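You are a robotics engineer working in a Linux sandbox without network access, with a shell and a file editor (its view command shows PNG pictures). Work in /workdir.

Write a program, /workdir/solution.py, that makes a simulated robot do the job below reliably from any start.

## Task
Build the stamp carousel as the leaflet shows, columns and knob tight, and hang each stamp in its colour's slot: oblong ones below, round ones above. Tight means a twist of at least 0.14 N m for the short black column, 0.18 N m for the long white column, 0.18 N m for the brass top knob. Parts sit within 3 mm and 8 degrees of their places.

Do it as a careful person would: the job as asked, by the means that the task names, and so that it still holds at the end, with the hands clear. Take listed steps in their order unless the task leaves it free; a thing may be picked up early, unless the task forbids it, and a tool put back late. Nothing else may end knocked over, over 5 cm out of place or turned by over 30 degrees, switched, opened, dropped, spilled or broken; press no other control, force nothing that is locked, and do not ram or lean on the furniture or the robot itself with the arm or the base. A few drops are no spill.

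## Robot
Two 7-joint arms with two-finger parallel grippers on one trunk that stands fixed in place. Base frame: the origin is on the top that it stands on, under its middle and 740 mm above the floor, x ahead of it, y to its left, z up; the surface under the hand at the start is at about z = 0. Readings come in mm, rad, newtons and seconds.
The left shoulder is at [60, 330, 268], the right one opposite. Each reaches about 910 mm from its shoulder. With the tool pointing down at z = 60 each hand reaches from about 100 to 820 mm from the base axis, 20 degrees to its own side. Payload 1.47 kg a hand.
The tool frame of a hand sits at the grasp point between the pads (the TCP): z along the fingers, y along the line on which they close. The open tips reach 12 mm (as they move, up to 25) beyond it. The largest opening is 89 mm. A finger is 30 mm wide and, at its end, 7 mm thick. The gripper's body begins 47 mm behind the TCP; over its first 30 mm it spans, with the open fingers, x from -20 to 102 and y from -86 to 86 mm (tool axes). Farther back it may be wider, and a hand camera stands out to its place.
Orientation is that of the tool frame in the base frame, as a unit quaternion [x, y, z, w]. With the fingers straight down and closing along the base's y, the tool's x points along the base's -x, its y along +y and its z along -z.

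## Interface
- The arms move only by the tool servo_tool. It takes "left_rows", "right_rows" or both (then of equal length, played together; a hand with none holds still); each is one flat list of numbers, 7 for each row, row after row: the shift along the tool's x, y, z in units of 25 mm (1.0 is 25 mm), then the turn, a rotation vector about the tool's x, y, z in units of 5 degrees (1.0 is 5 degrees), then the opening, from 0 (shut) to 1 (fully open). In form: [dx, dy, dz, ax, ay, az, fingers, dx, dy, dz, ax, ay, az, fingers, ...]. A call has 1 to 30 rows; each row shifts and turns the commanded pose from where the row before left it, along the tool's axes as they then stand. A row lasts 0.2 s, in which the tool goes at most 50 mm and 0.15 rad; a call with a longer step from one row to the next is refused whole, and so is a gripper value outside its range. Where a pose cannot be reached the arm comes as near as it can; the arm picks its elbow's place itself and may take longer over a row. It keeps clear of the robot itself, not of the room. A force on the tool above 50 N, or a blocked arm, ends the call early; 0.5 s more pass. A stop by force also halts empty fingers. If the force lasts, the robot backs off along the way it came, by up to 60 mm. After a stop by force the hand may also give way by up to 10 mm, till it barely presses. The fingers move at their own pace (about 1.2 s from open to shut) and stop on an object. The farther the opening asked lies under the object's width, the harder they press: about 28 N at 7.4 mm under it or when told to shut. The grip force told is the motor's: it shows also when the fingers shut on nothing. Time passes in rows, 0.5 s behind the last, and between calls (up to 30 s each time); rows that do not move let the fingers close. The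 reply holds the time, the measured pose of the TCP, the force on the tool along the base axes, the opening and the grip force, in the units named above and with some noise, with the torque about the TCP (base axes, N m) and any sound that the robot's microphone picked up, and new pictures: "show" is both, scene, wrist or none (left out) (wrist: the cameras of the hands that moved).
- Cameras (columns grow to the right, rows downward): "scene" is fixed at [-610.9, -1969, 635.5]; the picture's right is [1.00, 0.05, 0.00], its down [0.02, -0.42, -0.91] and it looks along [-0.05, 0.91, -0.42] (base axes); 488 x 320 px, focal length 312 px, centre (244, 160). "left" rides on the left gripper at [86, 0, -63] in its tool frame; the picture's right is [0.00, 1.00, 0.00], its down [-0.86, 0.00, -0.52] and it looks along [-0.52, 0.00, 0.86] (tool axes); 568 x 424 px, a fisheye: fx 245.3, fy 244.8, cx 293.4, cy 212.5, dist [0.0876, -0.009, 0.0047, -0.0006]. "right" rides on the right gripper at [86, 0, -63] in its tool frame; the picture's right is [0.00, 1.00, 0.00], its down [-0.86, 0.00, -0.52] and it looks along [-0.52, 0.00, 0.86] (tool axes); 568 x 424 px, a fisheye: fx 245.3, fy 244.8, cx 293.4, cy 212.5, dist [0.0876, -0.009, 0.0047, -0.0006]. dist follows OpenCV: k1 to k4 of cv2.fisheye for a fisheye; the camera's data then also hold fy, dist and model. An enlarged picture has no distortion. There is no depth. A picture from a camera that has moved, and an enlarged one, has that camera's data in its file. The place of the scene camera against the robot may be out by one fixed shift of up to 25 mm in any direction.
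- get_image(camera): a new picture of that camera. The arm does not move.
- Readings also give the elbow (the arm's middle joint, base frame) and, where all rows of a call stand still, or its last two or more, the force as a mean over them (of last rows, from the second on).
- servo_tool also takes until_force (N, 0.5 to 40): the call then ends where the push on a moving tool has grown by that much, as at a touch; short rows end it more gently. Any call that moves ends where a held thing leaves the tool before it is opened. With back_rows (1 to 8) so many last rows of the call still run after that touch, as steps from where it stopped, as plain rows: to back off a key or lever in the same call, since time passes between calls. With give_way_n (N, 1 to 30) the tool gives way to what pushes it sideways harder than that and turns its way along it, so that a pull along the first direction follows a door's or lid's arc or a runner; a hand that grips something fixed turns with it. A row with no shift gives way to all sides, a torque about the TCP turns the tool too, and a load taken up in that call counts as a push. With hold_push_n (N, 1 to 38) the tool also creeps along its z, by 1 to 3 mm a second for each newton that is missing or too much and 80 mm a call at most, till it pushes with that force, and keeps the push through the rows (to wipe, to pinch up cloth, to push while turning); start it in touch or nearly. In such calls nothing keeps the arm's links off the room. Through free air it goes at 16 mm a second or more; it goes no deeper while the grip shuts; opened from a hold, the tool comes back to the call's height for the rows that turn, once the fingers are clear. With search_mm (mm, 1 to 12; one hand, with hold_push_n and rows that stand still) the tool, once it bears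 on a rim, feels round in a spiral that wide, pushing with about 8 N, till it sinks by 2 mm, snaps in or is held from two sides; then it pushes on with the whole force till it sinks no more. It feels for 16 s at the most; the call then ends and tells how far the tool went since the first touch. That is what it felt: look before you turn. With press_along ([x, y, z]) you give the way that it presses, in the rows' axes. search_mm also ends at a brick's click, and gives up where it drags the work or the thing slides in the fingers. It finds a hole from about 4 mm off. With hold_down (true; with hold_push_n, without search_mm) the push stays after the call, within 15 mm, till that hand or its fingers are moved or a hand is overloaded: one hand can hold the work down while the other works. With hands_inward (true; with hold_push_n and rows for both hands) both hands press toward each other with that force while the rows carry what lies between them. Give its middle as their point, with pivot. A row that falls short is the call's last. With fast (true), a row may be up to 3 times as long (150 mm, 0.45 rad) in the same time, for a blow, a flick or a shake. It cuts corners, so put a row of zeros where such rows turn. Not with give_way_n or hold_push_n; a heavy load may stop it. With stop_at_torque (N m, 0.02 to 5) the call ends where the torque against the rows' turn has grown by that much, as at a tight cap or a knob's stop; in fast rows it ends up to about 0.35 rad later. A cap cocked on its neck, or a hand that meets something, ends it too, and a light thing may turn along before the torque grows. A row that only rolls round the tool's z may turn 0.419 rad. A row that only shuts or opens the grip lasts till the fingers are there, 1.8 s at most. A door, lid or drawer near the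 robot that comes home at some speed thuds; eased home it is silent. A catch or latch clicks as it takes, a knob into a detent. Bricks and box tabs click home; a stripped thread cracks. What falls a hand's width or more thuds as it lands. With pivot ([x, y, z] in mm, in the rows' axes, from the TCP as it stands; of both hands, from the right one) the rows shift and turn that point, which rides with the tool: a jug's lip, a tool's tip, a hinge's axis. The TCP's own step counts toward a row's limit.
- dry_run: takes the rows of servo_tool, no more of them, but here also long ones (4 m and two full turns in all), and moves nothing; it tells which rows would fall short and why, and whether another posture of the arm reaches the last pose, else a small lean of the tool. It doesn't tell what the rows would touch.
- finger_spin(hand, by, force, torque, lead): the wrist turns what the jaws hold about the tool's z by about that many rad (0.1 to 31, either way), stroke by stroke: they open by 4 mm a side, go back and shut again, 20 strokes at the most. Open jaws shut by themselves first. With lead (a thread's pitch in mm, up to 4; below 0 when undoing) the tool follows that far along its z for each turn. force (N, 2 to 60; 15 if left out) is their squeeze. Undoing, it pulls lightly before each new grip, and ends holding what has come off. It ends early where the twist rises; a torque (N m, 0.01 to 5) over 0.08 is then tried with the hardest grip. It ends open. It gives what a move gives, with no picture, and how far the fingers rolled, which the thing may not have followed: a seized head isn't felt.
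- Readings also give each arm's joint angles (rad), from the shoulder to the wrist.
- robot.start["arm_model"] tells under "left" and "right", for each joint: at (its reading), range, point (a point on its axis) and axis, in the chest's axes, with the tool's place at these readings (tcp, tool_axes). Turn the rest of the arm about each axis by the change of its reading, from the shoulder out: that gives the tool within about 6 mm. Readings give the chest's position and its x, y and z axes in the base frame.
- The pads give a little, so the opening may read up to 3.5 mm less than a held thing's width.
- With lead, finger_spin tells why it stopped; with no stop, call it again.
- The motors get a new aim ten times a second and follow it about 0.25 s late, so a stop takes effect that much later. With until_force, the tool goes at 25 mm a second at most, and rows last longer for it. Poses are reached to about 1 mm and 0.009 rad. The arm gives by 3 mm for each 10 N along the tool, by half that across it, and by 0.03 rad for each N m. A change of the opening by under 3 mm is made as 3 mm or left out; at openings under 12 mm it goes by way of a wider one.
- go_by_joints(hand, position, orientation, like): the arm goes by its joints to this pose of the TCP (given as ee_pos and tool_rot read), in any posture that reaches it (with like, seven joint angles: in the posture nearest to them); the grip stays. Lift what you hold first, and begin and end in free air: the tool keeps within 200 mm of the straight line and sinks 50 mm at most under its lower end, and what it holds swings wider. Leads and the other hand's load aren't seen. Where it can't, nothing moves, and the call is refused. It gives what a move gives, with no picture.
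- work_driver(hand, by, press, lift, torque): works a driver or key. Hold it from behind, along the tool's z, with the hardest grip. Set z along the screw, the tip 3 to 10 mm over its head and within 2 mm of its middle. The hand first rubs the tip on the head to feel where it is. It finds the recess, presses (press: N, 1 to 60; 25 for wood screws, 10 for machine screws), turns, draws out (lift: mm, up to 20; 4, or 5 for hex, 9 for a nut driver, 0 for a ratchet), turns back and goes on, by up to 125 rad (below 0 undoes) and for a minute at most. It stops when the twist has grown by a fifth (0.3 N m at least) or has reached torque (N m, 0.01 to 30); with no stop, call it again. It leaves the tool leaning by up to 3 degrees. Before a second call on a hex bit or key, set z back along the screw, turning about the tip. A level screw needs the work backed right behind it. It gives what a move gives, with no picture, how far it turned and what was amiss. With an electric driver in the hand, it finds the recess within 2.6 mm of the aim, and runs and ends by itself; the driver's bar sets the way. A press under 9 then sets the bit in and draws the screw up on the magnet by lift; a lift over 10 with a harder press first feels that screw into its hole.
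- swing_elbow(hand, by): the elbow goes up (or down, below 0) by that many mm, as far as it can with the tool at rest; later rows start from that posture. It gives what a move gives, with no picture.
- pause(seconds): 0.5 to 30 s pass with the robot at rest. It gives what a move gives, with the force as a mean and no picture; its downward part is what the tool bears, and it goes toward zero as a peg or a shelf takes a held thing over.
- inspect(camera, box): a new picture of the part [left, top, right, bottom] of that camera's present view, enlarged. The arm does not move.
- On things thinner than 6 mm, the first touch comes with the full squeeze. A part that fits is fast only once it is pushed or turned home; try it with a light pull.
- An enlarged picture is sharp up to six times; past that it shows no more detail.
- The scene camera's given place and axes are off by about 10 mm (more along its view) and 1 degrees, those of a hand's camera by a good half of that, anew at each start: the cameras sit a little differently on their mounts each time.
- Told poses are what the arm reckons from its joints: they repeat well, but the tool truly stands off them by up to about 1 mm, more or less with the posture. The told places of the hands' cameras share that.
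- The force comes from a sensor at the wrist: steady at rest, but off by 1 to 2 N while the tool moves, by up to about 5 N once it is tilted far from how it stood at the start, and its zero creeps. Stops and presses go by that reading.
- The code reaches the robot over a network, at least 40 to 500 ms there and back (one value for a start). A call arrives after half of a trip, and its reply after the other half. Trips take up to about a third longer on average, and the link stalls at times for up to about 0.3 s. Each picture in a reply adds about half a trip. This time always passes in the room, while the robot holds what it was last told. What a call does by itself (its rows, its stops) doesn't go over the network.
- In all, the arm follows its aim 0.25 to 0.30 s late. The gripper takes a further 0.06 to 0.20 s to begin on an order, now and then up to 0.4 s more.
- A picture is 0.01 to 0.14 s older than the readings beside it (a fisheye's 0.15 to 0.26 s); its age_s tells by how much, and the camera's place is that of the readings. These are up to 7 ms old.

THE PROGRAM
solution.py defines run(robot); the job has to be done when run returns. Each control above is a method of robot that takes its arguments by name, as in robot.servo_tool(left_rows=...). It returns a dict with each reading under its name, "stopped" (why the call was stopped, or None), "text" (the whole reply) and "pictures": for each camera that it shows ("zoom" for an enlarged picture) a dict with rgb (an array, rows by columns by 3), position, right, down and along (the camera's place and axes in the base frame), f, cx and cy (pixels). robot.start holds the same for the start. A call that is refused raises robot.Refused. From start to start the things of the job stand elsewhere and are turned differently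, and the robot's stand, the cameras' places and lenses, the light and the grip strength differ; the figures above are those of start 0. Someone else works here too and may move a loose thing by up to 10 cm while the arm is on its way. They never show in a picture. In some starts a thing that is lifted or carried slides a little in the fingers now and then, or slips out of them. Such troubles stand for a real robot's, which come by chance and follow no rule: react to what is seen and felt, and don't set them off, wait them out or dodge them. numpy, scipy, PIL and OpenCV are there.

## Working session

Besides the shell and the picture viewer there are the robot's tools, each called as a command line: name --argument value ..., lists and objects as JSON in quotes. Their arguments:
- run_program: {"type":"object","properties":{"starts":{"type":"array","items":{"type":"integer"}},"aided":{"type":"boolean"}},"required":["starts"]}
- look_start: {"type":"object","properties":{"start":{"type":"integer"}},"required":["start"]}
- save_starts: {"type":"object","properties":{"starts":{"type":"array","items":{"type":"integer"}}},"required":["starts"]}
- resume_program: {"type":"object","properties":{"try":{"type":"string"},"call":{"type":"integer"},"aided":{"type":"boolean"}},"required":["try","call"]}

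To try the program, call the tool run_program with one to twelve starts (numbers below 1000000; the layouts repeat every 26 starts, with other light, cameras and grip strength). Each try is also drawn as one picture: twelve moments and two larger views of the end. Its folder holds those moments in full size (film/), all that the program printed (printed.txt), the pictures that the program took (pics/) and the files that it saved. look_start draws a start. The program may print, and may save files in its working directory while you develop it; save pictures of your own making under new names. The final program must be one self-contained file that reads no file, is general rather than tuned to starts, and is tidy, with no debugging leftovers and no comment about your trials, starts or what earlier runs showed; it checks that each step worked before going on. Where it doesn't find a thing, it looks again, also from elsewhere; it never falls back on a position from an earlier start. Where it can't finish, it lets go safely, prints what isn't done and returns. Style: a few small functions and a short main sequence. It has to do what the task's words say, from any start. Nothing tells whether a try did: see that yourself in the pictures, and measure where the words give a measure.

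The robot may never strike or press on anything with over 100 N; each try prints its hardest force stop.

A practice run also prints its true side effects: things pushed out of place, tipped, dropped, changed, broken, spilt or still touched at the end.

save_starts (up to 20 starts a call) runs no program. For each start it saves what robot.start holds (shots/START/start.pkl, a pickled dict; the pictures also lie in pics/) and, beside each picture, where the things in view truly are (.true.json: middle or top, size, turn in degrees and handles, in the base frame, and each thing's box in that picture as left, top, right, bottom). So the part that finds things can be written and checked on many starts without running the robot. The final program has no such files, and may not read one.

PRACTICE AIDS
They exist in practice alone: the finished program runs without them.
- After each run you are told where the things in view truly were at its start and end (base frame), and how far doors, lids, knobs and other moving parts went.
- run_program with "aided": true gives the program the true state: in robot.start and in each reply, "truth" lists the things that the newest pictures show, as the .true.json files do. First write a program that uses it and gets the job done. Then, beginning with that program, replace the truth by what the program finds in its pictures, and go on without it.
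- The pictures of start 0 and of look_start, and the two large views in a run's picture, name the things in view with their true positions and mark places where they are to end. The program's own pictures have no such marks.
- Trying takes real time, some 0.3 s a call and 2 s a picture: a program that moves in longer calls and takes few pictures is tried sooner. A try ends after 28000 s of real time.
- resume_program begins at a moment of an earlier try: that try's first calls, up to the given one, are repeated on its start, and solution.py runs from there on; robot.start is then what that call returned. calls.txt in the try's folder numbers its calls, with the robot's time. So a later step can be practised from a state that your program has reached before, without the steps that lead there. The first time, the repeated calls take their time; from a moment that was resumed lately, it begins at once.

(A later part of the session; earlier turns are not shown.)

```bash
cd /workdir; cat src/25* src/40*
```

```text
# ---------------------------------------------------------------- seeing

HUES = {  # logs of red over green and of blue over both, against the table's colour; pale and full shades
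    'table': [(0, 0), (-0.04, 0.15), (0.02, -0.1)], 'wood': [(0.13, -0.22), (0.22, -0.42)],
    'red': [(0.5, -0.25), (0.95, -0.55)], 'orange': [(0.46, -0.72), (0.58, -1.2)],
    'yellow': [(0.12, -0.75), (0.18, -1.25)], 'green': [(-0.4, -0.06), (-0.75, -0.15)],
    'teal': [(-0.5, 0.35), (-1.05, 0.67)], 'blue': [(-0.17, 0.6), (-0.42, 1.0)],
    'purple': [(0.22, 0.35), (0.43, 0.62)]}
BITS = {name: 1 << k for k, name in enumerate([*HUES, 'black', 'grey', 'white', 'steel', 'not grey'])}
BITS['paper'], BITS['wood or paper'] = BITS['table'] | BITS['white'], BITS['wood'] | BITS['white']


def hues(rgb):
    red, green, blue = np.moveaxis(np.log(rgb + 0.06), -1, 0)
    return red - green, blue - (red + green) / 2, np.maximum(np.maximum(red, green), blue) - 0.06


def name_colours(rgb):
    """For each pixel, the bits of the colours that it may have; the picture is given in units of the table's colour."""
    warm, cool, light = hues(cv2.GaussianBlur(rgb, (0, 0), 0.7))
    codes = np.array([BITS[name] for name, shades in HUES.items() for _ in shades], np.uint16)
    bits = codes[np.argmin([(warm - a) ** 2 + (cool - b) ** 2 for shades in HUES.values() for a, b in shades], 0)]
    cool = cool - 0.08 * light
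    bare = ((np.abs(warm) < 0.05) & (np.abs(cool) < 0.035) & (light > -0.8)).astype(np.float32)
    light = light - cv2.blur(light * bare, (91, 91)) / (cv2.blur(bare, (91, 91)) + 0.05)
    plain = bits == BITS['table']
    bits[plain] = 0
    for name, rule in dict(table=(cool < 0.05) & (light > -0.9), black=(light - 1.5 * cool < -0.66) & (light < -0.35),
                           grey=(cool > 0.075) & (light > -0.7), steel=(cool > 0.04) | (light < -0.5),
                           white=(light + 7 * cool > 0.36) & (light > -0.35)).items():
        bits[plain & rule] |= BITS[name]
    bits[bits & BITS['grey'] == 0] |= BITS['not grey']
    return bits


class View:
    """A picture of a hand's camera."""

    def __init__(self, hand, picture):
        self.hand, self.picture = hand, picture
        self.told_axes = np.array([picture['right'], picture['down'], picture['along']], float)
        self.focal, self.centre = np.array([[picture['f'], picture['fy']], [picture['cx'], picture['cy']]])
        self.rgb, self.robot = picture['rgb'], Solids(hand.screens())
        pixels = np.mgrid[4:self.rgb.shape[1]:8, 4:self.rgb.shape[0]:8].reshape(2, -1).T
        pixels = pixels[self.shows_table(pixels, hand.cell.screens())]
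        if len(pixels) > 60:
            samples = self.rgb[pixels[:, 1], pixels[:, 0]].astype(float)
            samples = samples[samples.max(1) > 0.6 * np.percentile(samples.max(1), 80)]
            warm, cool, _ = hues(samples / 120)
            typical = np.argsort(cool)[len(cool) // 6:len(cool) // 3]
            alike = np.hypot(warm - np.median(warm[typical]), cool - np.median(cool[typical]))
            hand.table_colour = np.median(samples[alike <= max(0.05, alike.min())], 0).astype(np.float32)
        self.table_colour = hand.table_colour
        self.bits = name_colours(self.rgb / self.table_colour)

    @property
    def eye(self):
        return self.picture['position'] - self.hand.bias + self.hand.mount[:3] @ self.told_axes

    @property
    def axes(self):
        return cv2.Rodrigues(self.hand.mount[3:])[0] @ self.told_axes

    def bend(self, angle):
        (a, b, c, d), square = self.picture['dist'], angle ** 2
        return 1 + square * (a + square * (b + square * (c + square * d)))

    def project(self, points):
        local = (points - self.eye) @ self.axes.T
        off = np.hypot(local[..., :1], local[..., 1:2]) + 1e-9
        angle = np.minimum(np.arctan2(off, local[..., 2:]), 1.7)
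        return local[..., :2] * (angle * self.bend(angle) / off) * self.focal + self.centre

    def on_plane(self, pixels, height):
        flat = (pixels - self.centre) / self.focal
        angle = off = np.hypot(flat[:, :1], flat[:, 1:]) + 1e-9
        for _ in range(8):
            angle = off / self.bend(angle)
        rays = np.c_[flat / off * np.sin(angle), np.cos(angle)] @ self.axes
        return self.eye + rays * (height - self.eye[2]) / np.minimum(rays[:, 2:], -1e-3)

    def framed(self, pixels):
        """Whether pixels lie within the picture and the lens's circle."""
        height, width = self.rgb.shape[:2]
        u, v = pixels[..., 0], pixels[..., 1]
        return ((u > 3) & (u < width - 4) & (v > 3) & (v < height - 4)
                & (np.hypot(u - self.centre[0], v - self.centre[1]) < 0.48 * width))

    def shows(self, points, screens):
        seen = self.framed(self.project(points))
        for solids in (self.robot, screens):
            if seen.any():
                seen[seen] = ~solids.hide(points[seen], self.eye).any(0)
        return seen

    def shows_table(self, pixels, screens):
        points = self.on_plane(pixels, 0.5)
        clear = self.hand.cell.on_table(points)
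        clear[clear] = self.shows(points[clear], screens)
        return clear

    def has(self, pixels, colour):
        u, v = np.moveaxis(np.rint(pixels).astype(int), -1, 0)
        return self.bits[v.clip(0, self.bits.shape[0] - 1), u.clip(0, self.bits.shape[1] - 1)] & BITS[colour] > 0

    def outline(self, corners):
        """Points on the outline of a convex body, their pixels and the outward normals there."""
        middle, eye = corners.mean(0), self.eye
        local = (corners - eye) @ frame(middle - eye, self.axes[1] + 0.01)
        flat = local[:, :2] / np.maximum(local[:, 2:], 1)
        hull = cv2.convexHull(np.float32(1000 * flat), returnPoints=False)[:, 0]
        hull = np.r_[hull, hull[0]]
        run = np.r_[0, np.cumsum(np.linalg.norm(np.diff(self.project(corners[hull]), axis=0), axis=1))]
        count = int(np.clip(run[-1] / 4, 12, 90))
        at = (np.arange(count) + np.array([[0.5], [0.4], [0.6]])) / count * run[-1]
        points = np.stack([np.interp(at, run, corners[hull, k]) for k in range(3)], 2)
        pixels, before, after = self.project(points)
        normals = unit((after - before)[:, ::-1] * [1, -1])
        normals *= np.sign(((pixels - self.project(middle)) * normals).sum(1, keepdims=True))
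        return points[0], pixels, normals

    def edges(self, pixels, normals, colour, reach):
        """How far along each normal the edge of that colour lies, and how well it looks the part."""
        steps = np.arange(-2 * reach - 4, 2 * reach + 5) / 2
        lines = np.float32(pixels[:, None] + steps[:, None] * normals[:, None])
        shades = cv2.remap(self.rgb, lines[..., 0], lines[..., 1], cv2.INTER_CUBIC).astype(float)
        slope = np.linalg.norm(shades[:, 4:] - shades[:, :-4], axis=2)
        match = self.has(lines, colour)
        inside, outside = match[:, :-8] | match[:, 1:-7], ~match[:, 8:]
        before, here, after = slope[:, 1:-3], slope[:, 2:-2], slope[:, 3:-1]
        contrast = here / (shades[:, 4:-4].sum(2) / 3 + 25) * (here >= before) * (here >= after)
        merit = np.sqrt(contrast) * (0.35 + inside) * (0.7 + outside) * np.exp(-0.7 * (steps[4:-4] / reach) ** 2)
        best = np.arange(len(pixels)), merit.argmax(1)
        shift = (before - after)[best] / ((before - 2 * here + after)[best] - 1e-6)
        return (steps[4:-4][best[1]] + shift.clip(-2, 2) / 4,
                (contrast[best] > 0.06) * (0.4 + 0.6 * inside[best]) * (0.6 + 0.4 * outside[best]))


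class Trace:
    """The edges that a view shows near the outline of a thing in a supposed pose."""

    def __init__(self, view, thing, pose, screens, reach):
        kind, bodies, found = thing.kind, thing.kind.parts + thing.kind.labels, []
        own = Solids(thing.solids(pose, bodies))
        self.view, self.scale = view, view.picture['f'] / np.linalg.norm(pose @ kind.main.middle - view.eye)
        for index, part in enumerate(bodies + kind.marks + kind.notches):
            points, pixels, normals = view.outline(pose @ part.corners)
            seen = view.shows(points, screens) & ~own.hide(points, view.eye)[np.arange(len(bodies)) != index].any(0)
            off, merit = view.edges(pixels, normals, part.colour, int(np.clip(reach * self.scale, 2, 14)))
            found.append(np.c_[pose.inverse() @ points, normals, pixels + off[:, None] * normals, merit,
                               np.full(len(off), -1 if part in kind.marks else index)][seen])
        found = np.vstack(found)
        self.points, self.normals, self.pixels = found[:, :3], found[:, 3:5], found[:, 5:7]
        self.merit, self.part = found[:, 7], found[:, 8]

    def misses(self, pose):
        return ((self.view.project(pose @ self.points) - self.pixels) * self.normals).sum(1)

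    def agreement(self, pose):
        return self.merit * np.exp(-(self.misses(pose) / (1.1 + 0.7 * self.scale)) ** 2)


def fit(views, thing, pose, screens, freedom, axes=np.eye(3), reaches=(5, 3, 1.5)):
    """Moves a thing's pose, by about the given freedom along and round the axes, till its outline meets the edges.
    Returns the pose and the share of the outline that is borne out."""
    pivot, state = Pose(pose @ thing.kind.main.middle, axes), np.zeros(6)
    local = pivot.inverse() @ pose
    if thing.kind.turns == 1:  # a round thing's turn about its own axis does not show
        freedom = freedom * np.r_[1, 1, 1, np.abs(pose.axis @ axes) < 0.7]

    def moved(x):
        return pivot.nudged((x * freedom)[:3], (x * freedom)[3:]) @ local

    for reach in reaches:
        traces = [Trace(view, thing, moved(state), screens, reach) for view in views]
        weight = np.concatenate([trace.merit for trace in traces])
        if weight.sum() < 6:
            return pose, 0.0
        for _ in range(4):
            trials = [np.concatenate([trace.misses(trial) for trace in traces])
                      for trial in map(moved, state + 1e-3 * np.eye(7, 6, -1))]
            slopes = (np.array(trials[1:]) - trials[0]) / 1e-3
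            pull = slopes * weight / (1 + (trials[0] / (0.3 * reach + 0.3)) ** 2)
            state = state - np.linalg.solve(pull @ slopes.T + np.eye(6), pull @ trials[0] + state)
    pose = moved(state)
    agreement = np.concatenate([trace.agreement(pose) for trace in traces])
    part = np.concatenate([trace.part for trace in traces])
    shares = [agreement[part == k].mean() for k in thing.kind.telling if (part == k).sum() > 4]
    return pose, (agreement.mean() + min(shares, default=0)) / 2 * min(1, len(part) / 25)


def likeness(view, kind, origins, axes):
    """For many poses at once, how much of a thing's inside has the right colour."""
    score, weight = 0, 0
    for part in kind.parts + kind.marks:
        probes = part.probes[::1 if part in kind.parts else 8]
        pixels = view.project(origins[..., None, :] + probes @ np.swapaxes(axes, -1, -2))
        shaded = 'table' if part.colour == 'white' else kind.main.colour
        match = np.maximum(view.has(pixels, part.colour), 0.4 * view.has(pixels, shaded))
        share = 0.3 if min(part.half) < 4.5 and part is not kind.main else 1
        score, weight = score + share * np.where(view.framed(pixels), match, 0.5).mean(-1), weight + share
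    return score / weight


def guesses(view, kind, cue, rest, screens):
    """The likeliest poses, each with its score, for a thing resting that way where the colour of its cue shows."""
    middle, step = rest @ cue.middle, np.clip(cue.half[0] / 8, 3.5, 7)
    pixels = np.argwhere(view.bits[::2, ::2] & BITS[cue.colour])[:, ::-1] * 2
    spots, first = np.unique(np.rint(view.on_plane(pixels, middle[2])[:, :2] / step) @ [1, 1j], return_index=True)
    spots = np.c_[spots.real * step, spots.imag * step, np.full(len(spots), middle[2])]
    spots = spots[view.shows_table(pixels[first], screens) & (np.linalg.norm(spots - view.eye, axis=1) < 750)]
    if len(spots) == 0:
        return []
    rings = np.multiply.outer([0.65 * cue.half[0], cue.half[0] + 12], circle(8))
    pixels = view.project(spots[:, None, None] + rings)
    inside, outside = np.where(view.framed(pixels), view.has(pixels, cue.colour), 0.6).mean(2).T
    order = np.argsort(outside - 2 * inside)
    order = order[((inside > 0.55) & (outside < 0.7))[order]][:150]
    spots, spill = spots[order], (outside[order, None] - 0.25).clip(0)
    count = kind.turns if rest.axis[2] > 0.9 else 24
    axes = np.array([turn(Z, bearing(way)) @ rest.R for way in circle(count)])
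    origins = spots[:, None] - axes @ cue.middle
    scores, best = likeness(view, kind, origins, axes) - spill / 2, []
    while len(best) < 3 and scores.max(initial=0) > 0.55:
        spot, way = np.unravel_index(scores.argmax(), scores.shape)
        near = np.linalg.norm(spots - spots[spot], axis=1) < 1.5 * cue.half[0] + 8
        middle = np.average(origins[near, way], 0, np.exp(40 * scores[near, way]))
        best.append((scores[spot, way], Pose(middle, axes[way])))
        scores[near] = 0
    return best


# ---------------------------------------------------------------- the workplace

NEAR, FAR = np.array([[-360, -572], [428, 592]])  # the table's corners, from where the base is put out
MAST = [(Pose([-45, 0, 400], turn(Y, -0.1)), (30, 400)), (Pose([0, 0, 30]), (52, 32))]
LEAFLET_LEAN = turn(Y, 0.35)


def furniture(middle, leaflet):
    """The table, the walls behind and to its left, the cabinet to its right and the leaflet's stand, as solids.
    As long as the leaflet has not been found, a wider stretch is kept free for it."""
    foot, width = (middle + 200 * X, 290) if leaflet is None else (leaflet, 213)
    return [(Pose(middle + [0, 0, -515]), (2000, 2000, 500)),
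            (Pose(middle + [FAR[0] + 500, 0, 0]), (500, 2000, 2000)),
            (Pose(middle + [0, FAR[1] + 493, 0]), (2000, 500, 2000)),
            (Pose(middle + [490, NEAR[1] - 515, 0]), (500, 500, 2000)),
            (Pose(foot, LEAFLET_LEAN).nudged([37, 0, 142]), (40, width, 142))]


class Cell:
    """The robot, and what it knows of the things round it."""

    def __init__(self, robot):
        self.robot, self.reply = robot, robot.start
        self.hands = [Hand(self, 'left'), Hand(self, 'right')]
        self.middle, self.leaflet = None, None  # of the table, and of the leaflet's lower edge
        self.base = Thing('base', BASE)
        self.things = [self.base, *job_list(self.base)]
        self.shaken = False  # whether the carousel may have been moved
        self.doubted = False  # whether the last glance at it suggested so
        self.wound = 0.0  # how its uppermost disc was turned when the last thread was tightened
        self.kept_clear = []  # solids in which nothing is to be put down for now
        self.verdicts = {}  # what has been worked out about holds since the robot last moved

    def call(self, control, **arguments):
        """The robot's reply, or None if it refuses."""
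        try:
            reply = getattr(self.robot, control)(**arguments)
        except self.robot.Refused:
            return None
        if 'left_ee_pos' in reply:
            self.reply, self.verdicts = reply, {}
        return reply

    def fixed(self, *without):
        items = [] if self.middle is None else furniture(self.middle, self.leaflet)
        items += MAST + [(Pose(hand.arm.shoulder * [1, 1, 0]), (65, 12)) for hand in self.hands]
        return items + [item for thing in self.things if thing.pose and thing not in without for item in thing.solids()]

    def solids(self, *without):
        """What the arms have to keep clear of."""
        return Solids(self.fixed(*without))

    def screens(self, *without):
        """What may block a camera's view."""
        return Solids(self.fixed(*without) + [item for hand in self.hands if hand.load not in (None, *without)
                                              for item in hand.load.solids(hand.pose @ hand.hold)])

    def on_table(self, points):
        if self.middle is None:
            return (np.abs(points[:, :2] - [250, 0]) < 350).all(1)
        spots = (points - self.middle)[:, :2]
        return ((spots > NEAR + 8) & (spots < FAR - 8)).all(1)

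    def nearest_hands(self, point):
        return sorted(self.hands, key=lambda hand: apart(hand.arm.shoulder, point))

    def carrier(self):
        return next((hand for hand in self.hands if hand.load), None)

    def lost(self):
        return [thing for thing in self.things if not thing.pose and all(hand.load is not thing for hand in self.hands)]

    def loose(self):
        return [thing for thing in self.things if thing.pose and not thing.seated]

    def carousel(self):
        return [thing for thing in self.things if thing.seated or thing.pose and thing.mounted]

    def move_carousel(self, part, pose):
        """Takes a part's new pose: the whole carousel shifts with it, and what rests on a disc turns with it."""
        change, shift = pose @ part.pose.inverse(), pose.p - part.pose.p
        for thing in self.carousel():
            thing.pose = change @ thing.pose if part.keyed and thing.rests_on(part) else thing.pose + shift
```

```bash
cd /workdir; cat src/50*
```

```text
# ---------------------------------------------------------------- finding things

SURE, LIKELY, SEEN = 0.5, 0.35, 0.3  # shares of a thing's outline that the pictures bear out
# How far a pose may be out, in mm along and rad round three axes.
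ROUGHLY = np.array([20, 20, 12, 0, 0, 0])
ON_TABLE = np.array([6, 6, 0, 0, 0, 0.3])
IN_HAND = np.array([2, 0.15, 2, 0.005, 0.075, 0.04])
IN_SLOT = np.array([4, 1.5, 0.5, 0.03, 0.05, 0.2])
ON_STUD = np.array([2, 2, 0, 0, 0, 0.08])
ON_THREAD = np.array([0.7, 0.7, 3, 0.01, 0.01, 0])
MOUNT_SPREAD = np.array([6, 6, 8, 0.012, 0.012, 0.012])


def base_in(cell, view):
    """The base's pose in a view of an uncorrected camera, with the quality of that find."""
    best, screens = (0, None), cell.screens(cell.base)
    for _, guess in guesses(view, BASE, BASE.main, Pose(), screens):
        pose, quality = fit([view], cell.base, guess, screens, ROUGHLY, reaches=(14, 10, 6, 3))
        around = view.project(pose @ (90 * circle(24)))
        quality *= (view.has(around, 'table') & view.framed(around)).mean()
        best = best_of([best, (quality, pose)])
    return best


def find_base(cell):
    """Draws both hands in and up, which is safe in an unknown room, and looks round for the base."""
    for hand in cell.hands:
        foot = hand.arm.shoulder * [1, 1, 0]
        facing = bearing(hand.pose.p - foot)
        if hand.side > 0:
            facing = max(facing, 0)  # keeps the elbow off the left wall
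        hand.slide(Pose(foot + 290 * heading(facing) + 360 * Z, hand.pose.R))
    for roll in (0, 1.0, 1.0, 1.0, 1.0):
        for hand in cell.hands:
            if roll:
                hand.slide(hand.aim.nudged([0, 0, 0], [0, 0, roll * hand.side]))
            quality, pose = base_in(cell, hand.look())
            if quality > 0.4:
                cell.middle = pose.p * [1, 1, 0]
                cell.base.pose = Pose(cell.middle)
                return
    raise Trouble('the base is nowhere to be seen')


def choose_rest(cell, hand):
    """The folded posture that is turned as far from the other arm as the room allows."""
    postures = [hand.arm.folded(hand.side * angle) for angle in np.arange(1.0, -0.5, -0.1)]
    room = [min(40, hand.gap(q, cell.solids(), hand_balls(60), hand.other.berth())) for q in postures]
    hand.rest = postures[np.argmax(room)]


def tour(cell, hand, stops):
    """Takes a picture at each stop, from the first of its poses that can be reached."""
    views = []
    for poses in stops:
        for pose in poses:
            q = hand.reach([pose], cell.solids(), hand.end_balls(), 25)
            if q is not None and cell.on_table(pose.p[None]):
                with suppress(NoWay):
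                    hand.travel(q, pose)
                    views.append(hand.look())
                    break
    return views


def overview(hand, shift=0.0):
    """Stops from which a hand sees its side of the table, looking this way and that along an arc."""
    foot, arc = hand.arm.shoulder * [1, 1, 0], [(1.3, -1), (0.35, -1), (-0.45, -1), (-0.95, 1), (-0.25, 1), (0.7, 1)]
    return [[Pose(foot + radius * heading(hand.side * (angle + shift)) + 300 * Z,
                  down(hand.side * (angle + shift + way * np.pi / 2))) for radius in (360, 300, 240)]
            for angle, way in arc]


def round_about(hand, point, heights):
    """Stops from which a hand sees a point from all sides."""
    away = bearing(point - hand.arm.shoulder)
    return [[Pose(point * [1, 1, 0] + shift * heading(away) + (height + abs(shift) / 3) * Z,
                  down(away + hand.side * (k + 0.5 - len(heights) / 2) * 2 * np.pi / len(heights)))
             for shift in (0, 50, -50, 110, -110, -200)] for k, height in enumerate(heights)]


def round_carousel(cell, hand):
    """Stops from which a hand sees the carousel from the side, and the table under it."""
    return [[Pose(cell.base.pose.p + 170 * way + 170 * Z, down(bearing(way) + angle)) for angle in (0, 0.5, -0.5)]
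            for way in circle(5)]


def calibrate(cell, hand, views):
    """Corrects a hand's camera by where it sees the base from many sides; returns the base's place by this arm."""
    screens, state = cell.screens(cell.base), np.zeros(8)
    finds = [(view, *base_in(cell, view)) for view in views]
    finds = [(view, pose) for view, quality, pose in finds if quality > 0.3 and apart(pose.p, cell.base.pose.p) < 45]
    if len(finds) < 3:
        raise Trouble(f'the {hand.name} camera does not see the base')

    def misses(x):
        hand.mount = x[:6] * MOUNT_SPREAD
        pose = cell.base.pose + [*x[6:], 0]
        return np.concatenate([trace.merit * trace.misses(pose) for trace in traces] + [0.5 * x[:6]])

    for reach in (3, 2, 1.5):
        traces = [Trace(view, cell.base, pose, screens, reach) for view, pose in finds]
        state = least_squares(misses, state, loss='cauchy', f_scale=0.2 * reach, diff_step=1e-4).x
        misses(state)
        finds = [(view, cell.base.pose + [*state[6:], 0]) for view, _ in finds]
    return finds[0][1]


def find_leaflet(cell, views):
    """The middle of the leaflet's lower edge: where its rim has white paper inside and something else outside."""
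    rim = np.array([(0, y, 0) for y in range(-200, 201, 50)] + list(product([0], (-210, 210), range(20, 150, 25))))
    inward = np.where(rim[:, 2:] > 0, -np.sign(rim[:, 1:2]) * Y, Z)
    feet, scores = cell.middle + np.mgrid[170:260:3, -200:201:3, 0:1].reshape(3, -1).T, 0
    for view, side in product(views, (1, -1)):
        pixels = view.project(feet[:, None] + (rim + 6 * side * inward) @ LEAFLET_LEAN.T)
        scores = scores + side * (view.has(pixels, 'white') & view.framed(pixels)).sum(1)
    return feet[np.argmax(scores)] if scores.max() > 30 else None


def showing(views, thing, pose, screens):
    """The views that show a thing in that pose, the nearest first."""
    probes = pose @ thing.kind.main.probes
    views = [view for view in views if view.shows(probes, screens).mean() > 0.6]
    return sorted(views, key=lambda view: np.linalg.norm(view.eye - pose.p))[:4]


def colour_score(views, thing, pose):
    """How well the views bear out a thing's colours. White, which many things are, has to end at its outline."""
    main, scores = thing.kind.main, [likeness(view, thing.kind, pose.p, pose.R) for view in views]
    for k, view in enumerate(views if main.colour == 'white' else ()):
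        _, pixels, normals = view.outline(pose @ main.corners)
        around = pixels + 5 * normals
        scores[k] *= min(1, 1.2 - (view.has(around, 'grey') & view.framed(around)).mean())
    return np.mean(scores or 0)


def settle(views, thing, guess, screens):
    """Refines a guess at a thing on the table; returns how well the views bear it out, and the pose."""
    views = showing(views, thing, guess, screens)
    if not views:
        return 0, guess
    pose, quality = fit(views, thing, guess, screens, ON_TABLE, reaches=(9, 5, 3, 1.5))
    return quality * colour_score(views, thing, pose), pose


def spun(thing, pose, angle):
    middle = pose @ thing.kind.main.middle
    return upright(middle, angle) @ (pose - middle)


def best_of(finds):
    return max(finds, key=lambda find: find[0])


def candidates(views, thing, rest, screens):
    """The likeliest poses of a thing that rests that way, each with its rating."""
    seeds = sorted([(np.linalg.norm(view.eye - pose.p) / 2000 - score, pose)
                    for view, cue in product(views, [thing.kind.main, *thing.kind.marks[:1]])
                    for score, pose in guesses(view, thing.kind, cue, rest, screens)], key=lambda seed: seed[0])
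    distinct = []
    for _, pose in seeds:
        if not any(apart(other.p, pose.p) < 12 and other.axis @ pose.axis > 0.9 for other in distinct):
            distinct.append(pose)
    scores, finds = [colour_score(showing(views, thing, pose, screens), thing, pose) for pose in distinct[:60]], []
    for k in np.argsort(scores)[::-1][:12]:
        if scores[k] > 0.45 and (len(finds) < 4 or max(rating for rating, _ in finds) < SURE):
            finds.append(settle(views, thing, distinct[k], screens))
    finds += [settle(views, thing, spun(thing, pose, np.pi), screens)
              for rating, pose in finds if rating > 0.25 and pose.axis[2] < 0.9]
    if finds and 0.2 < best_of(finds)[0] < 0.62:
        pose = best_of(finds)[1]
        nearby = [pose + 7 * way for way in circle(6)] + [spun(thing, pose, angle) for angle in (0.3, -0.3)]
        finds += [settle(views, thing, guess, screens) for guess in nearby]
    return finds


def read_label(views, thing, screens):
    """Turns an oblong stamp's pose half round if the views show its label on the other side."""
    for view in views if thing.kind.labels else ():
        side = np.sign((view.eye - thing.pose.p) @ thing.pose.R[:, 0])
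        face = thing.pose @ np.array([(10 * side, y, z) for y in np.linspace(-13, 13, 9) for z in (5.5, 8, 10.5)])
        pixels = view.project(face)
        size = np.linalg.norm(pixels[12] - pixels[14]) * min(1, np.linalg.norm(pixels[1] - pixels[-2]) / 10)
        if view.shows(face, screens).all() and abs((view.eye - thing.pose.p) @ thing.pose.R[:, 0]) > 30:
            thing.label += side * (0.6 - view.has(pixels, 'wood').mean()) * np.clip(size - 1, 0, 4)
    if thing.label < 0:
        thing.pose, thing.label = thing.pose @ upright([0, 0, 0], np.pi), -thing.label


def find_label(cell, thing):
    """Looks at an oblong stamp from all sides, to see which of them bears the label."""
    hand = cell.nearest_hands(thing.pose.p)[0]
    hand.other.park()
    read_label(tour(cell, hand, round_about(hand, thing.pose.p, [130] * 4)), thing, cell.screens(thing))
    thing.label = max(thing.label, 1)


def search(cell, views, lowest):
    """Looks for the lost things in the views, giving each place to the thing that suits it best."""
    finds = []
    for thorough in (False, True):
        screens = cell.screens()
        finds += [(rating, thing, pose) for thing in cell.lost() for rest in thing.kind.rests[:None if thorough else 1]
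                  for rating, pose in candidates(views, thing, rest, screens)]
        for rating, thing, pose in sorted(finds, key=lambda find: -find[0] - 0.1 * find[1].kind.rests_as_usual(find[2])):
            free = cell.solids().gap(placed(pose, thing.kind.balls)).min() > -6
            if free and not thing.pose and rating > (lowest if thorough or thing.kind.is_plate else 0.6):
                thing.pose, thing.label = pose, 0
                read_label(views, thing, cell.screens(thing))
    return finds


def survey(cell):
    """Finds the base, corrects both cameras by it and finds the loose things."""
    find_base(cell)
    views, places = [], []
    for hand in cell.hands:
        choose_rest(cell, hand)
    for hand in cell.hands:
        hand.other.park()
        own = tour(cell, hand, overview(hand) + round_about(hand, cell.middle, (60, 170, 60, 170)))
        places.append(calibrate(cell, hand, own))
        views += own
    cell.base.pose, cell.middle = places[0], places[0].p
    cell.hands[1].bias = places[1].p - places[0].p
    cell.leaflet = find_leaflet(cell, views)
    search(cell, views, LIKELY)


def locate(cell, thing):
    """Looks for a lost thing: round where it was last, then all over the table, then under the carousel."""
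    near = (thing.last_seen or cell.base.pose).p
    first, second = cell.nearest_hands(near)
    shift, views = RANDOM.uniform(-0.25, 0.25), []
    for hand, stops, lowest in [(first, round_about(first, near, [max(170, near[2] + 130)] * 4), SURE),
                                (first, overview(first, shift), SURE), (second, overview(second, shift), SURE),
                                (first, round_carousel(cell, first), LIKELY)]:
        hand.other.park()
        views += tour(cell, hand, stops)
        if not find_on_carousel(cell, views, thing):
            search(cell, views, lowest)
        if thing.pose:
            return
    thing.sought = True
    raise Trouble(f'the {thing.name} is nowhere to be seen')


def find_carousel(cell):
    """Rises clear of wherever the carousel may now be and measures its base or its discs; returns the views."""
    plates = [thing for thing in cell.carousel() if thing.kind.is_plate]
    part, cell.shaken = plates[-1], True
    height = max(thing.pose.p[2] + thing.kind.height for thing in cell.carousel()) + 120
    for hand in cell.hands:
        with suppress(NoWay):
            hand.slide(hand.aim + max(0, height - hand.aim.p[2]) * Z)
    hand = next(hand for hand in cell.nearest_hands(part.pose.p) if not hand.load)
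    hand.other.park()
    views = tour(cell, hand, round_about(hand, part.pose.p, [height] * 4))
    screens = cell.screens(*cell.carousel())
    finds = [settle(views, part, part.pose, screens), *candidates(views, part, Pose(part.pose.p * Z), screens)]
    rating, pose = best_of(finds)
    if rating < 0.2:
        if not part.seated:
            lose(part)
        raise Trouble(f'the {part.name} is nowhere to be seen')
    cell.move_carousel(part, pose)
    for disc in plates[1:]:
        pose, quality = fit(views, disc, disc.pose, cell.screens(disc), ON_STUD, reaches=(9, 5, 3, 1.5))
        if quality > SEEN:
            cell.move_carousel(disc, pose)
    cell.shaken = False
    return views


# ---------------------------------------------------------------- checking by sight

def missing(cell, views, thing):
    """Whether the views show the spot where a thing should be, but not its colour."""
    main, screens = thing.kind.main, cell.screens(thing)
    probes = thing.pose @ main.probes
    hits = np.concatenate([view.has(view.project(probes), main.colour)[view.shows(probes, screens)] for view in views])
    return len(hits) > 15 and hits.mean() < 0.2


def lose(thing):
    thing.pose, thing.last_seen, thing.seated = None, thing.pose, False


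def review(cell, view):
    """Follows up those loose things that the view shows to have been moved."""
    gone = [thing for thing in cell.loose() if apart(thing.pose.p, view.eye) < 300 and missing(cell, [view], thing)]
    for thing in gone:
        lose(thing)
    if gone:
        search(cell, [view], SURE)
    for thing in gone:
        thing.pose = thing.pose or thing.last_seen


def check_target(cell, view, thing, limit):
    """Corrects the pose of the thing about to be taken, and calls the pick off if it is not as it was."""
    before = thing.pose
    thing.pose, quality = fit([view], thing, before, cell.screens(thing), ON_TABLE)
    thing.label = min(thing.label, 1)
    read_label([view], thing, cell.screens(thing))
    if quality < SEEN:
        thing.pose = before
        lose(thing)
        search(cell, [view], SURE)
    if quality < SEEN or apart(thing.pose.p, before.p) > limit or thing.pose.R[:, 0] @ before.R[:, 0] < 0.95:
        raise Trouble(f'the {thing.name} is not where it was')


def check_hold(cell, view, hand):
    """Corrects the hold; that of a small thing only sideways and round its axis, unless it has plainly slid or swung."""
    thing, tool, before, screens = hand.load, hand.pose, hand.pose @ hand.hold, cell.screens(hand.load)
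    pads, finds = tool.nudged([0, 0, fingertip(hand.width) - 11]), []
    freedom = IN_HAND * [1, 1, 1, 1, 1, abs(hand.hold.axis[2]) > 0.7]
    for slide, swing in product((0, 6), (0, 0.13, -0.13, 0.27, -0.27, 0.4, -0.4)):
        guess = pads.nudged(slide * Z, swing * Y) @ pads.inverse() @ before
        pose, quality = fit([view], thing, guess, screens, freedom, tool.R, (2.5, 1.5, 1.5))
        finds.append((quality * (1 - slide / 75 - 0.3 * abs(swing)), pose))
    quality, pose = best_of(finds)
    if quality > SEEN:
        hold, waist, ends = tool.inverse() @ pose, thing.kind.tips / 2 * Z, np.outer([0, thing.kind.height], Z)
        across_view = np.cross(pose @ ends - before @ ends, unit(before @ ends - view.eye))
        plain = thing.kind.is_plate or np.linalg.norm(across_view, axis=1).max() > 2.5
        turned = hand.hold @ upright([0, 0, 0], (before.inverse() @ pose).yaw)
        hand.hold = hold if plain else turned + Y * (hold @ waist - turned @ waist)


def check_carousel(cell, view, part):
    """Has the carousel measured anew if it does not seem to be where it was; the hand hides too much of it here."""
    quality = fit([view], part, part.pose, cell.screens(part), ON_STUD, reaches=(1.5,))[1]
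    cell.shaken = cell.doubted = quality < LIKELY and not cell.doubted
    if cell.shaken:
        raise Trouble(f'the {part.name} does not seem to be where it was')


def find_on_carousel(cell, views, thing):
    """Looks for a thing that was let go at its place, and notes whether it sits right. Tells whether it is there."""
    if not (thing.last_seen and thing.support.seated) or np.linalg.norm(thing.last_seen.p - thing.place.p) > 40:
        return False
    place, freedom = thing.place, IN_SLOT if thing.hangs else ON_THREAD if thing.twist else ON_STUD
    spot = [*(thing.last_seen if thing.hangs else place).p[:2], place.p[2]]
    turns = [upright(spot, thing.last_seen.yaw + bearing(way)) for way in circle(72 if thing.kind.is_plate else 1)]
    tries = {turns[0], max(turns, key=lambda pose: colour_score(views, thing, pose))}
    pose, quality = max([fit(views, thing, guess, cell.screens(thing), freedom, place.R) for guess in tries],
                        key=lambda find: find[1])
    if quality < SEEN:
        return False
    if freedom is ON_STUD:
        cell.move_carousel(cell.base, cell.base.pose + (pose.p - place.p))
    off = thing.place.inverse() @ pose
    home = off.p[0] < 2.2 and (np.abs(off.p) < [4, 4, 3]).all() if thing.hangs else np.linalg.norm(off.p) < 3
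    thing.seated = thing.tight and home and not (thing.keyed and abs(off.yaw) > np.radians(5.5))
    thing.pose = upright(thing.place.p if thing.seated else pose.p, pose.yaw)
    return True
```

```bash
cd /workdir; cat src/60* src/80*
```

```text
# ---------------------------------------------------------------- planning

ANGLES = np.radians(sorted(range(-165, 181, 15), key=abs))
EIGHTHS = np.radians([0, 45, -45, 90, -90, 135, -135])
LEANS, TILTS = (0, 0.26, -0.26, 0.47, -0.47, 0.62, -0.62), (0, 0.2, -0.2, 0.38, -0.38)
CARRY = 85  # the height at which fingers and loads pass over the things on the table
# What a grasp is asked for, in turn: the margin with which it leads on to the seat, if it has to; its leans, its own
# margin and the play beside each finger.
ANY_GRASP = [(None, LEANS[:1], 12, 9), (None, LEANS[:1], 6, 6), (None, LEANS[1:], 6, 6), (None, LEANS, 2, 4)]
DIRECT_GRASP = [(8, LEANS[:1], 12, 9), (8, LEANS[:1], 6, 6), (8, LEANS[1:], 6, 6), (2, LEANS, 6, 6)]
BEST_GRASP = [*DIRECT_GRASP, *ANY_GRASP[:3], (2, LEANS, 2, 4), ANY_GRASP[3]]


class Pick:
    """How a hand goes about taking a thing."""

    def __init__(self, hand, thing, tool, width, play):
        self.hand, self.thing, self.width, self.opening = hand, thing, width, round(width + 2 * play)
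        self.hold = tool.inverse() @ thing.pose
        top = (placed(thing.pose, thing.kind.balls) @ [0, 0, 1, 1]).max()
        self.back = max(top + 20, CARRY) - (tool @ [0, 0, fingertip(width)])[2]
        self.posture = None

    def tool(self, share=0.0):
        """The tool's pose at the thing as it now lies, or that share of the way back to where it hovers."""
        return (self.thing.pose @ self.hold.inverse()).nudged([0, 0, -share * self.back])


def at_tips(point, axes, width):
    """The tool's pose when its fingertips, shut on that width, are at the point."""
    return Pose(point, axes).nudged([0, 0, -fingertip(width)])


def grasps(hand, thing, leans, play):
    """Tool poses that take hold of a thing, each with the width closed on; the handiest come first."""
    kind, pose = thing.kind, thing.pose
    if pose.axis[2] > 0.9:
        wish = pose.yaw if kind.labels else bearing(pose.p - hand.arm.shoulder)
        for shallow, lean, angle in product((1, 0)[:1 + thing.hangs], leans, ANGLES):
            aside = shallow * 14 * np.sin(lean)  # brings the thing toward the fingers' lower corners
            point = pose @ [0, 0, kind.tips + shallow * (15 - abs(aside)) * abs(np.sin(lean))]
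            yield at_tips(point, down(wish + angle) @ turn(Y, lean), kind.width).nudged(aside * X), kind.width
        return
    for lean, tilt, way, at in product(leans, TILTS[:1 if kind.labels else None], (-1, 1), kind.sides):
        axes, middle = down(bearing(way * pose.axis)) @ turn(X, tilt) @ turn(Y, lean), pose @ [0, 0, at]
        width = np.ptp(kind.parts[0].corners @ pose.R.T @ axes[:, 1])
        depth = middle[2] - 1.5 - (width / 2 + play + 7) * abs(np.sin(tilt)) - 15 * abs(np.sin(lean))
        if depth > 2:
            yield at_tips(middle - depth * axes[:, 2] / axes[2, 2], axes, width), width


def can_be_offered(thing, hold):
    """Whether the load is held from the side, with its top away from the camera and free for the other hand."""
    gripped_at = (hold.inverse() @ [0, 0, fingertip(thing.kind.width) - 11])[2]
    return hold.axis[0] < -0.8 and hold.axis[2] > -0.12 and gripped_at < thing.kind.tips - 11


def leads_to_seat(cell, pick, margin):
    """Whether a thing that is picked up so can be seated without being put down again."""
    hold = pick.hold
    case = pick.hand, pick.thing, margin, *np.rint(20 * hold.R[:, 0 if pick.thing.keyed else 2:]).flat
    if case not in cell.verdicts:
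        cell.verdicts[case] = plan_seat(cell, pick.hand, pick.thing, hold, [margin])
    return cell.verdicts[case] or can_be_offered(pick.thing, hold)


def plan_pick(cell, thing, demands, extra=()):
    solids = Solids(cell.fixed(thing, thing.mounted and thing.support) + list(extra))
    for (onward, leans, margin, play), hand in product(demands, cell.nearest_hands(thing.pose.p)):
        for tool, width in grasps(hand, thing, leans, play):
            pick = Pick(hand, thing, tool, width, play)
            if not onward or leads_to_seat(cell, pick, onward):
                way = [pick.tool(1), pick.tool(0.5), tool, tool + CARRY * Z]
                pick.posture = hand.reach(way, solids, hand_balls(pick.opening), margin)
                if pick.posture is not None:
                    return pick
    return None


def crowds(cell, thing):
    """Whether a thing stands where the stamps go in, or could not be taken once the carousel is built."""
    distance, base = apart(thing.pose.p, cell.base.pose.p), cell.base.pose
    if thing.mounted or distance > 220:
        return False
    if thing.pose.axis[2] > 0.9 and distance < max(140, 110 + thing.kind.radius):
        return True
    return not plan_pick(cell, thing, ANY_GRASP[1:3], [(base + 78 * Z, (97, 36)), (base + 168 * Z, (68, 55))])


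def choose_pick(cell, thing):
    """The pick of that thing, or of one that has to be put aside first."""
    others = sorted([other for other in cell.loose() if other is not thing and not other.mounted],
                    key=lambda other: apart(other.pose.p, thing.pose.p))
    crowding = [other for other in others if thing is not cell.things[1] and crowds(cell, other)]
    hemming = [other for other in others if apart(other.pose.p, thing.pose.p) < 130 + other.kind.radius]
    for choice in [*crowding, thing, *hemming]:
        pick = plan_pick(cell, choice, BEST_GRASP if choice is thing else ANY_GRASP)
        if pick:
            if choice in hemming and choice not in crowding:
                cell.kept_clear.append((Pose(thing.pose.p), (130, 50)))
            return pick
    lose(thing)
    raise Trouble(f'no hand gets at the {thing.name}')


def tool_for(spot, rest, hold, yaw):
    """The tool's pose, facing that way, for its load to rest so at the spot."""
    tool = rest @ hold.inverse()
    return upright(spot, yaw - tool.yaw) @ tool


def seating_tool(thing, hold, yaw):
    return thing.place @ hold.inverse() if thing.keyed else tool_for(thing.place.p, Pose(), hold, yaw)


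def way_in(thing):
    """The shifts from its place by which a thing comes to it, the farthest first."""
    out = thing.place.R[:, 0]
    mouth = (26 + thing.kind.parts[0].half[0]) * out + 14 * Z
    return [mouth + 31 * Z, mouth, 14 * Z] if thing.hangs else [50 * Z]


def held_well(thing, hold):
    """Whether a part to be screwed on is held along its axis, and any other part well above what it will rest on."""
    if thing.twist:
        return -hold.axis[2] > np.cos(0.08)
    corners = hold.inverse() @ [(x, 0, fingertip(thing.kind.width)) for x in (-15, 15)]
    return -hold.axis[2] > 0.75 and corners[:, 2].min() > thing.kind.tips - 2.5


def plan_seat(cell, hand, thing, hold, margins=(8, 1)):
    """The posture and pose from which a hand can seat a thing that it holds so, or None."""
    if not held_well(thing, hold):
        return None
    wish = thing.place.yaw if thing.hangs else bearing(thing.place.p - hand.arm.shoulder)
    solids, end = cell.solids(thing, thing.support), hand_balls(thing.kind.width + 9)
    for margin, angle in product(margins, ANGLES[:1 if thing.keyed else None]):
        tool = seating_tool(thing, hold, wish + angle)
        way = [tool + shift for shift in way_in(thing)] + [tool]
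        if thing.twist:
            way += [tool.nudged([0, 0, 0], [0, 0, roll]) for roll in (1, 2, 1, 0, -1, -2)]
        posture = hand.reach(way, solids, end, margin)
        if posture is not None:
            return posture, way[0]
    return None


def plan_handover(cell, giver):
    """Where a hand offers its load, low and over a clear spot, and the postures of both arms for it; or None."""
    if not can_be_offered(giver.load, giver.hold):
        return None
    solids, axes = cell.solids(), frame(np.array([0, -giver.side, -1]), np.array([0, giver.side, -1]))
    spots = np.array(list(product((250, 330, 410), range(-200, 201, 50), (170, 230, 300))))
    costs = [spot[2] + abs(spot[1]) / 4 - min(200, apart(spot, cell.base.pose.p)) for spot in spots]
    for spot in spots[np.argsort(costs)]:
        offer = Pose(spot, axes)
        first = giver.reach([offer, offer.nudged([0, 0, -60])], solids, giver.end_balls(), 25)
        if first is not None:
            tool, rival = taking_tool(giver.load, offer @ giver.hold), giver.berth(first, hand_balls(26)) - [0, 0, 0, 23]
            second = giver.other.reach([tool.nudged([0, 0, -75]), tool], solids, hand_balls(46), 25, rival)
            if second is not None:
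                return offer, first, second
    return None


def taking_tool(thing, pose):
    return at_tips(pose @ [0, 0, thing.kind.tips], frame(-pose.axis, X), thing.kind.width)


def free_spots(cell, hand, radius, enough):
    """Spots on the table, at least 40 mm apart; roomy ones that both arms reach come first."""
    spots = cell.middle + np.mgrid[-175:176:25, -500:501:25, 0:1].reshape(3, -1).T
    taken = Solids(cell.fixed()[1:] + cell.kept_clear + [(cell.base.pose, (135, 50))])
    room = taken.gap(np.c_[spots + 8 * Z, np.full(len(spots), radius)])
    reaches = cdist(spots[:, :2], [other.arm.shoulder[:2] for other in cell.hands])
    costs = (4 * (np.abs(reaches - 445) - 175).clip(0).sum(1) - 6 * room.clip(None, enough)
             + np.linalg.norm(spots - hand.pose.p, axis=1) / 4 + RANDOM.uniform(0, 40, len(spots)))
    while room.max() > 8:
        spot = spots[np.argmin(np.where(room > 8, costs, np.inf))]
        room[np.linalg.norm(spots - spot, axis=1) < 40] = 0
        yield spot


def ways_down(cell, hand):
    """Postures above, and the tool's poses at, spots where a hand can put its load down standing or as it lay."""
    kind, standing = hand.load.kind, hand.hold.axis[2] < -0.75
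    rest = Pose() if standing else hand.load.last_seen - hand.load.last_seen @ [0, 0, kind.height / 2] * [1, 1, 0]
    solids, end = cell.solids(), np.vstack([hand_balls(round(hand.width + 14)), hand.end_balls()])
    for spot in free_spots(cell, hand, *((kind.radius, 50) if standing else (kind.height / 2, 100))):
        for angle in EIGHTHS:
            tool = tool_for(spot, rest, hand.hold, bearing(spot - hand.arm.shoulder) + angle)
            posture = hand.reach([tool + CARRY * Z, tool + CARRY / 2 * Z, tool + 2 * Z], solids, end, 8)
            if posture is not None:
                yield posture, tool
                if standing:
                    break


def plan_set_down(cell, hand):
    """A way to put the load down, if possible so that it can be taken straight to its seat from there."""
    thing, ways = hand.load, list(islice(ways_down(cell, hand), 40))
    for posture, tool in ways if thing.support.seated else ():
        thing.pose = tool @ hand.hold
        pick, thing.pose = plan_pick(cell, thing, DIRECT_GRASP[1:]), None
        if pick:
            return posture, tool
    if not ways:
        raise Trouble(f'there is no room to put the {thing.name} down')
    return ways[0]


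# ---------------------------------------------------------------- the job

def advance(cell, thing):
    """Takes the next step toward having that thing seated."""
    hand, lost = cell.carrier(), [other for other in cell.lost() if other is thing or not other.sought]
    if cell.shaken:
        find_carousel(cell)
    elif not hand and lost:
        locate(cell, lost[0])
    elif not hand and thing.kind.labels and thing.label < 0.8:
        find_label(cell, thing)
    elif not hand:
        take(cell, choose_pick(cell, thing))
    elif hand.load is thing and hand.misfits < 2 and (plan := plan_seat(cell, hand, thing, hand.hold)):
        seat(cell, hand, *plan)
    elif hand.load is thing and hand.misfits < 2 and (plan := plan_handover(cell, hand)):
        hand_over(cell, hand, *plan)
    else:
        set_down(cell, hand)


def back_off(cell):
    """Draws the hands back from whatever went wrong, the empty one first."""
    for hand in sorted(cell.hands, key=lambda hand: bool(hand.load)):
        if hand.rest is not None and hand.pose.p[2] < 340:
            if not hand.load and hand.opening == 0:
                hand.grip(hand.width + 14)
            hand.withdraw(40)


def attempt(cell, step, *arguments):
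    """Runs a step; tells whether it went without trouble."""
    try:
        step(cell, *arguments)
        return True
    except Trouble as trouble:
        print(f'Trying again: {trouble}.')
        return step is not back_off and attempt(cell, back_off) and False


def see_to(cell, thing):
    """Works on a thing till it is seated or too much has gone wrong; tells whether it is seated."""
    steps = troubles = 0
    cell.kept_clear.clear()
    for hand in cell.hands:
        hand.barred.clear()
    while not thing.seated and steps < 30 and troubles < 10:
        steps, troubles = steps + 1, troubles + (not attempt(cell, advance, thing))
    return thing.seated


def build(cell):
    """Seats the things in their order, till all are there at a last look or one cannot be seated."""
    for _ in range(3):
        if not all(see_to(cell, thing) for thing in cell.things):
            return
        if attempt(cell, check_all) and all(thing.seated for thing in cell.things):
            return


def leave(cell):
    if cell.carrier():
        set_down(cell, cell.carrier())
    for hand in cell.hands:
        hand.park()


def run(robot):
    cell = Cell(robot)
    if any(attempt(cell, survey) for _ in range(3)):
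        attempt(cell, make_room)
        build(cell)
        any(attempt(cell, leave) for _ in range(3))
    left = [thing.name for thing in cell.things if not thing.seated]
    print('Not done: ' + ', '.join(left) if left else 'The carousel is built and all stamps hang in their slots.')
```

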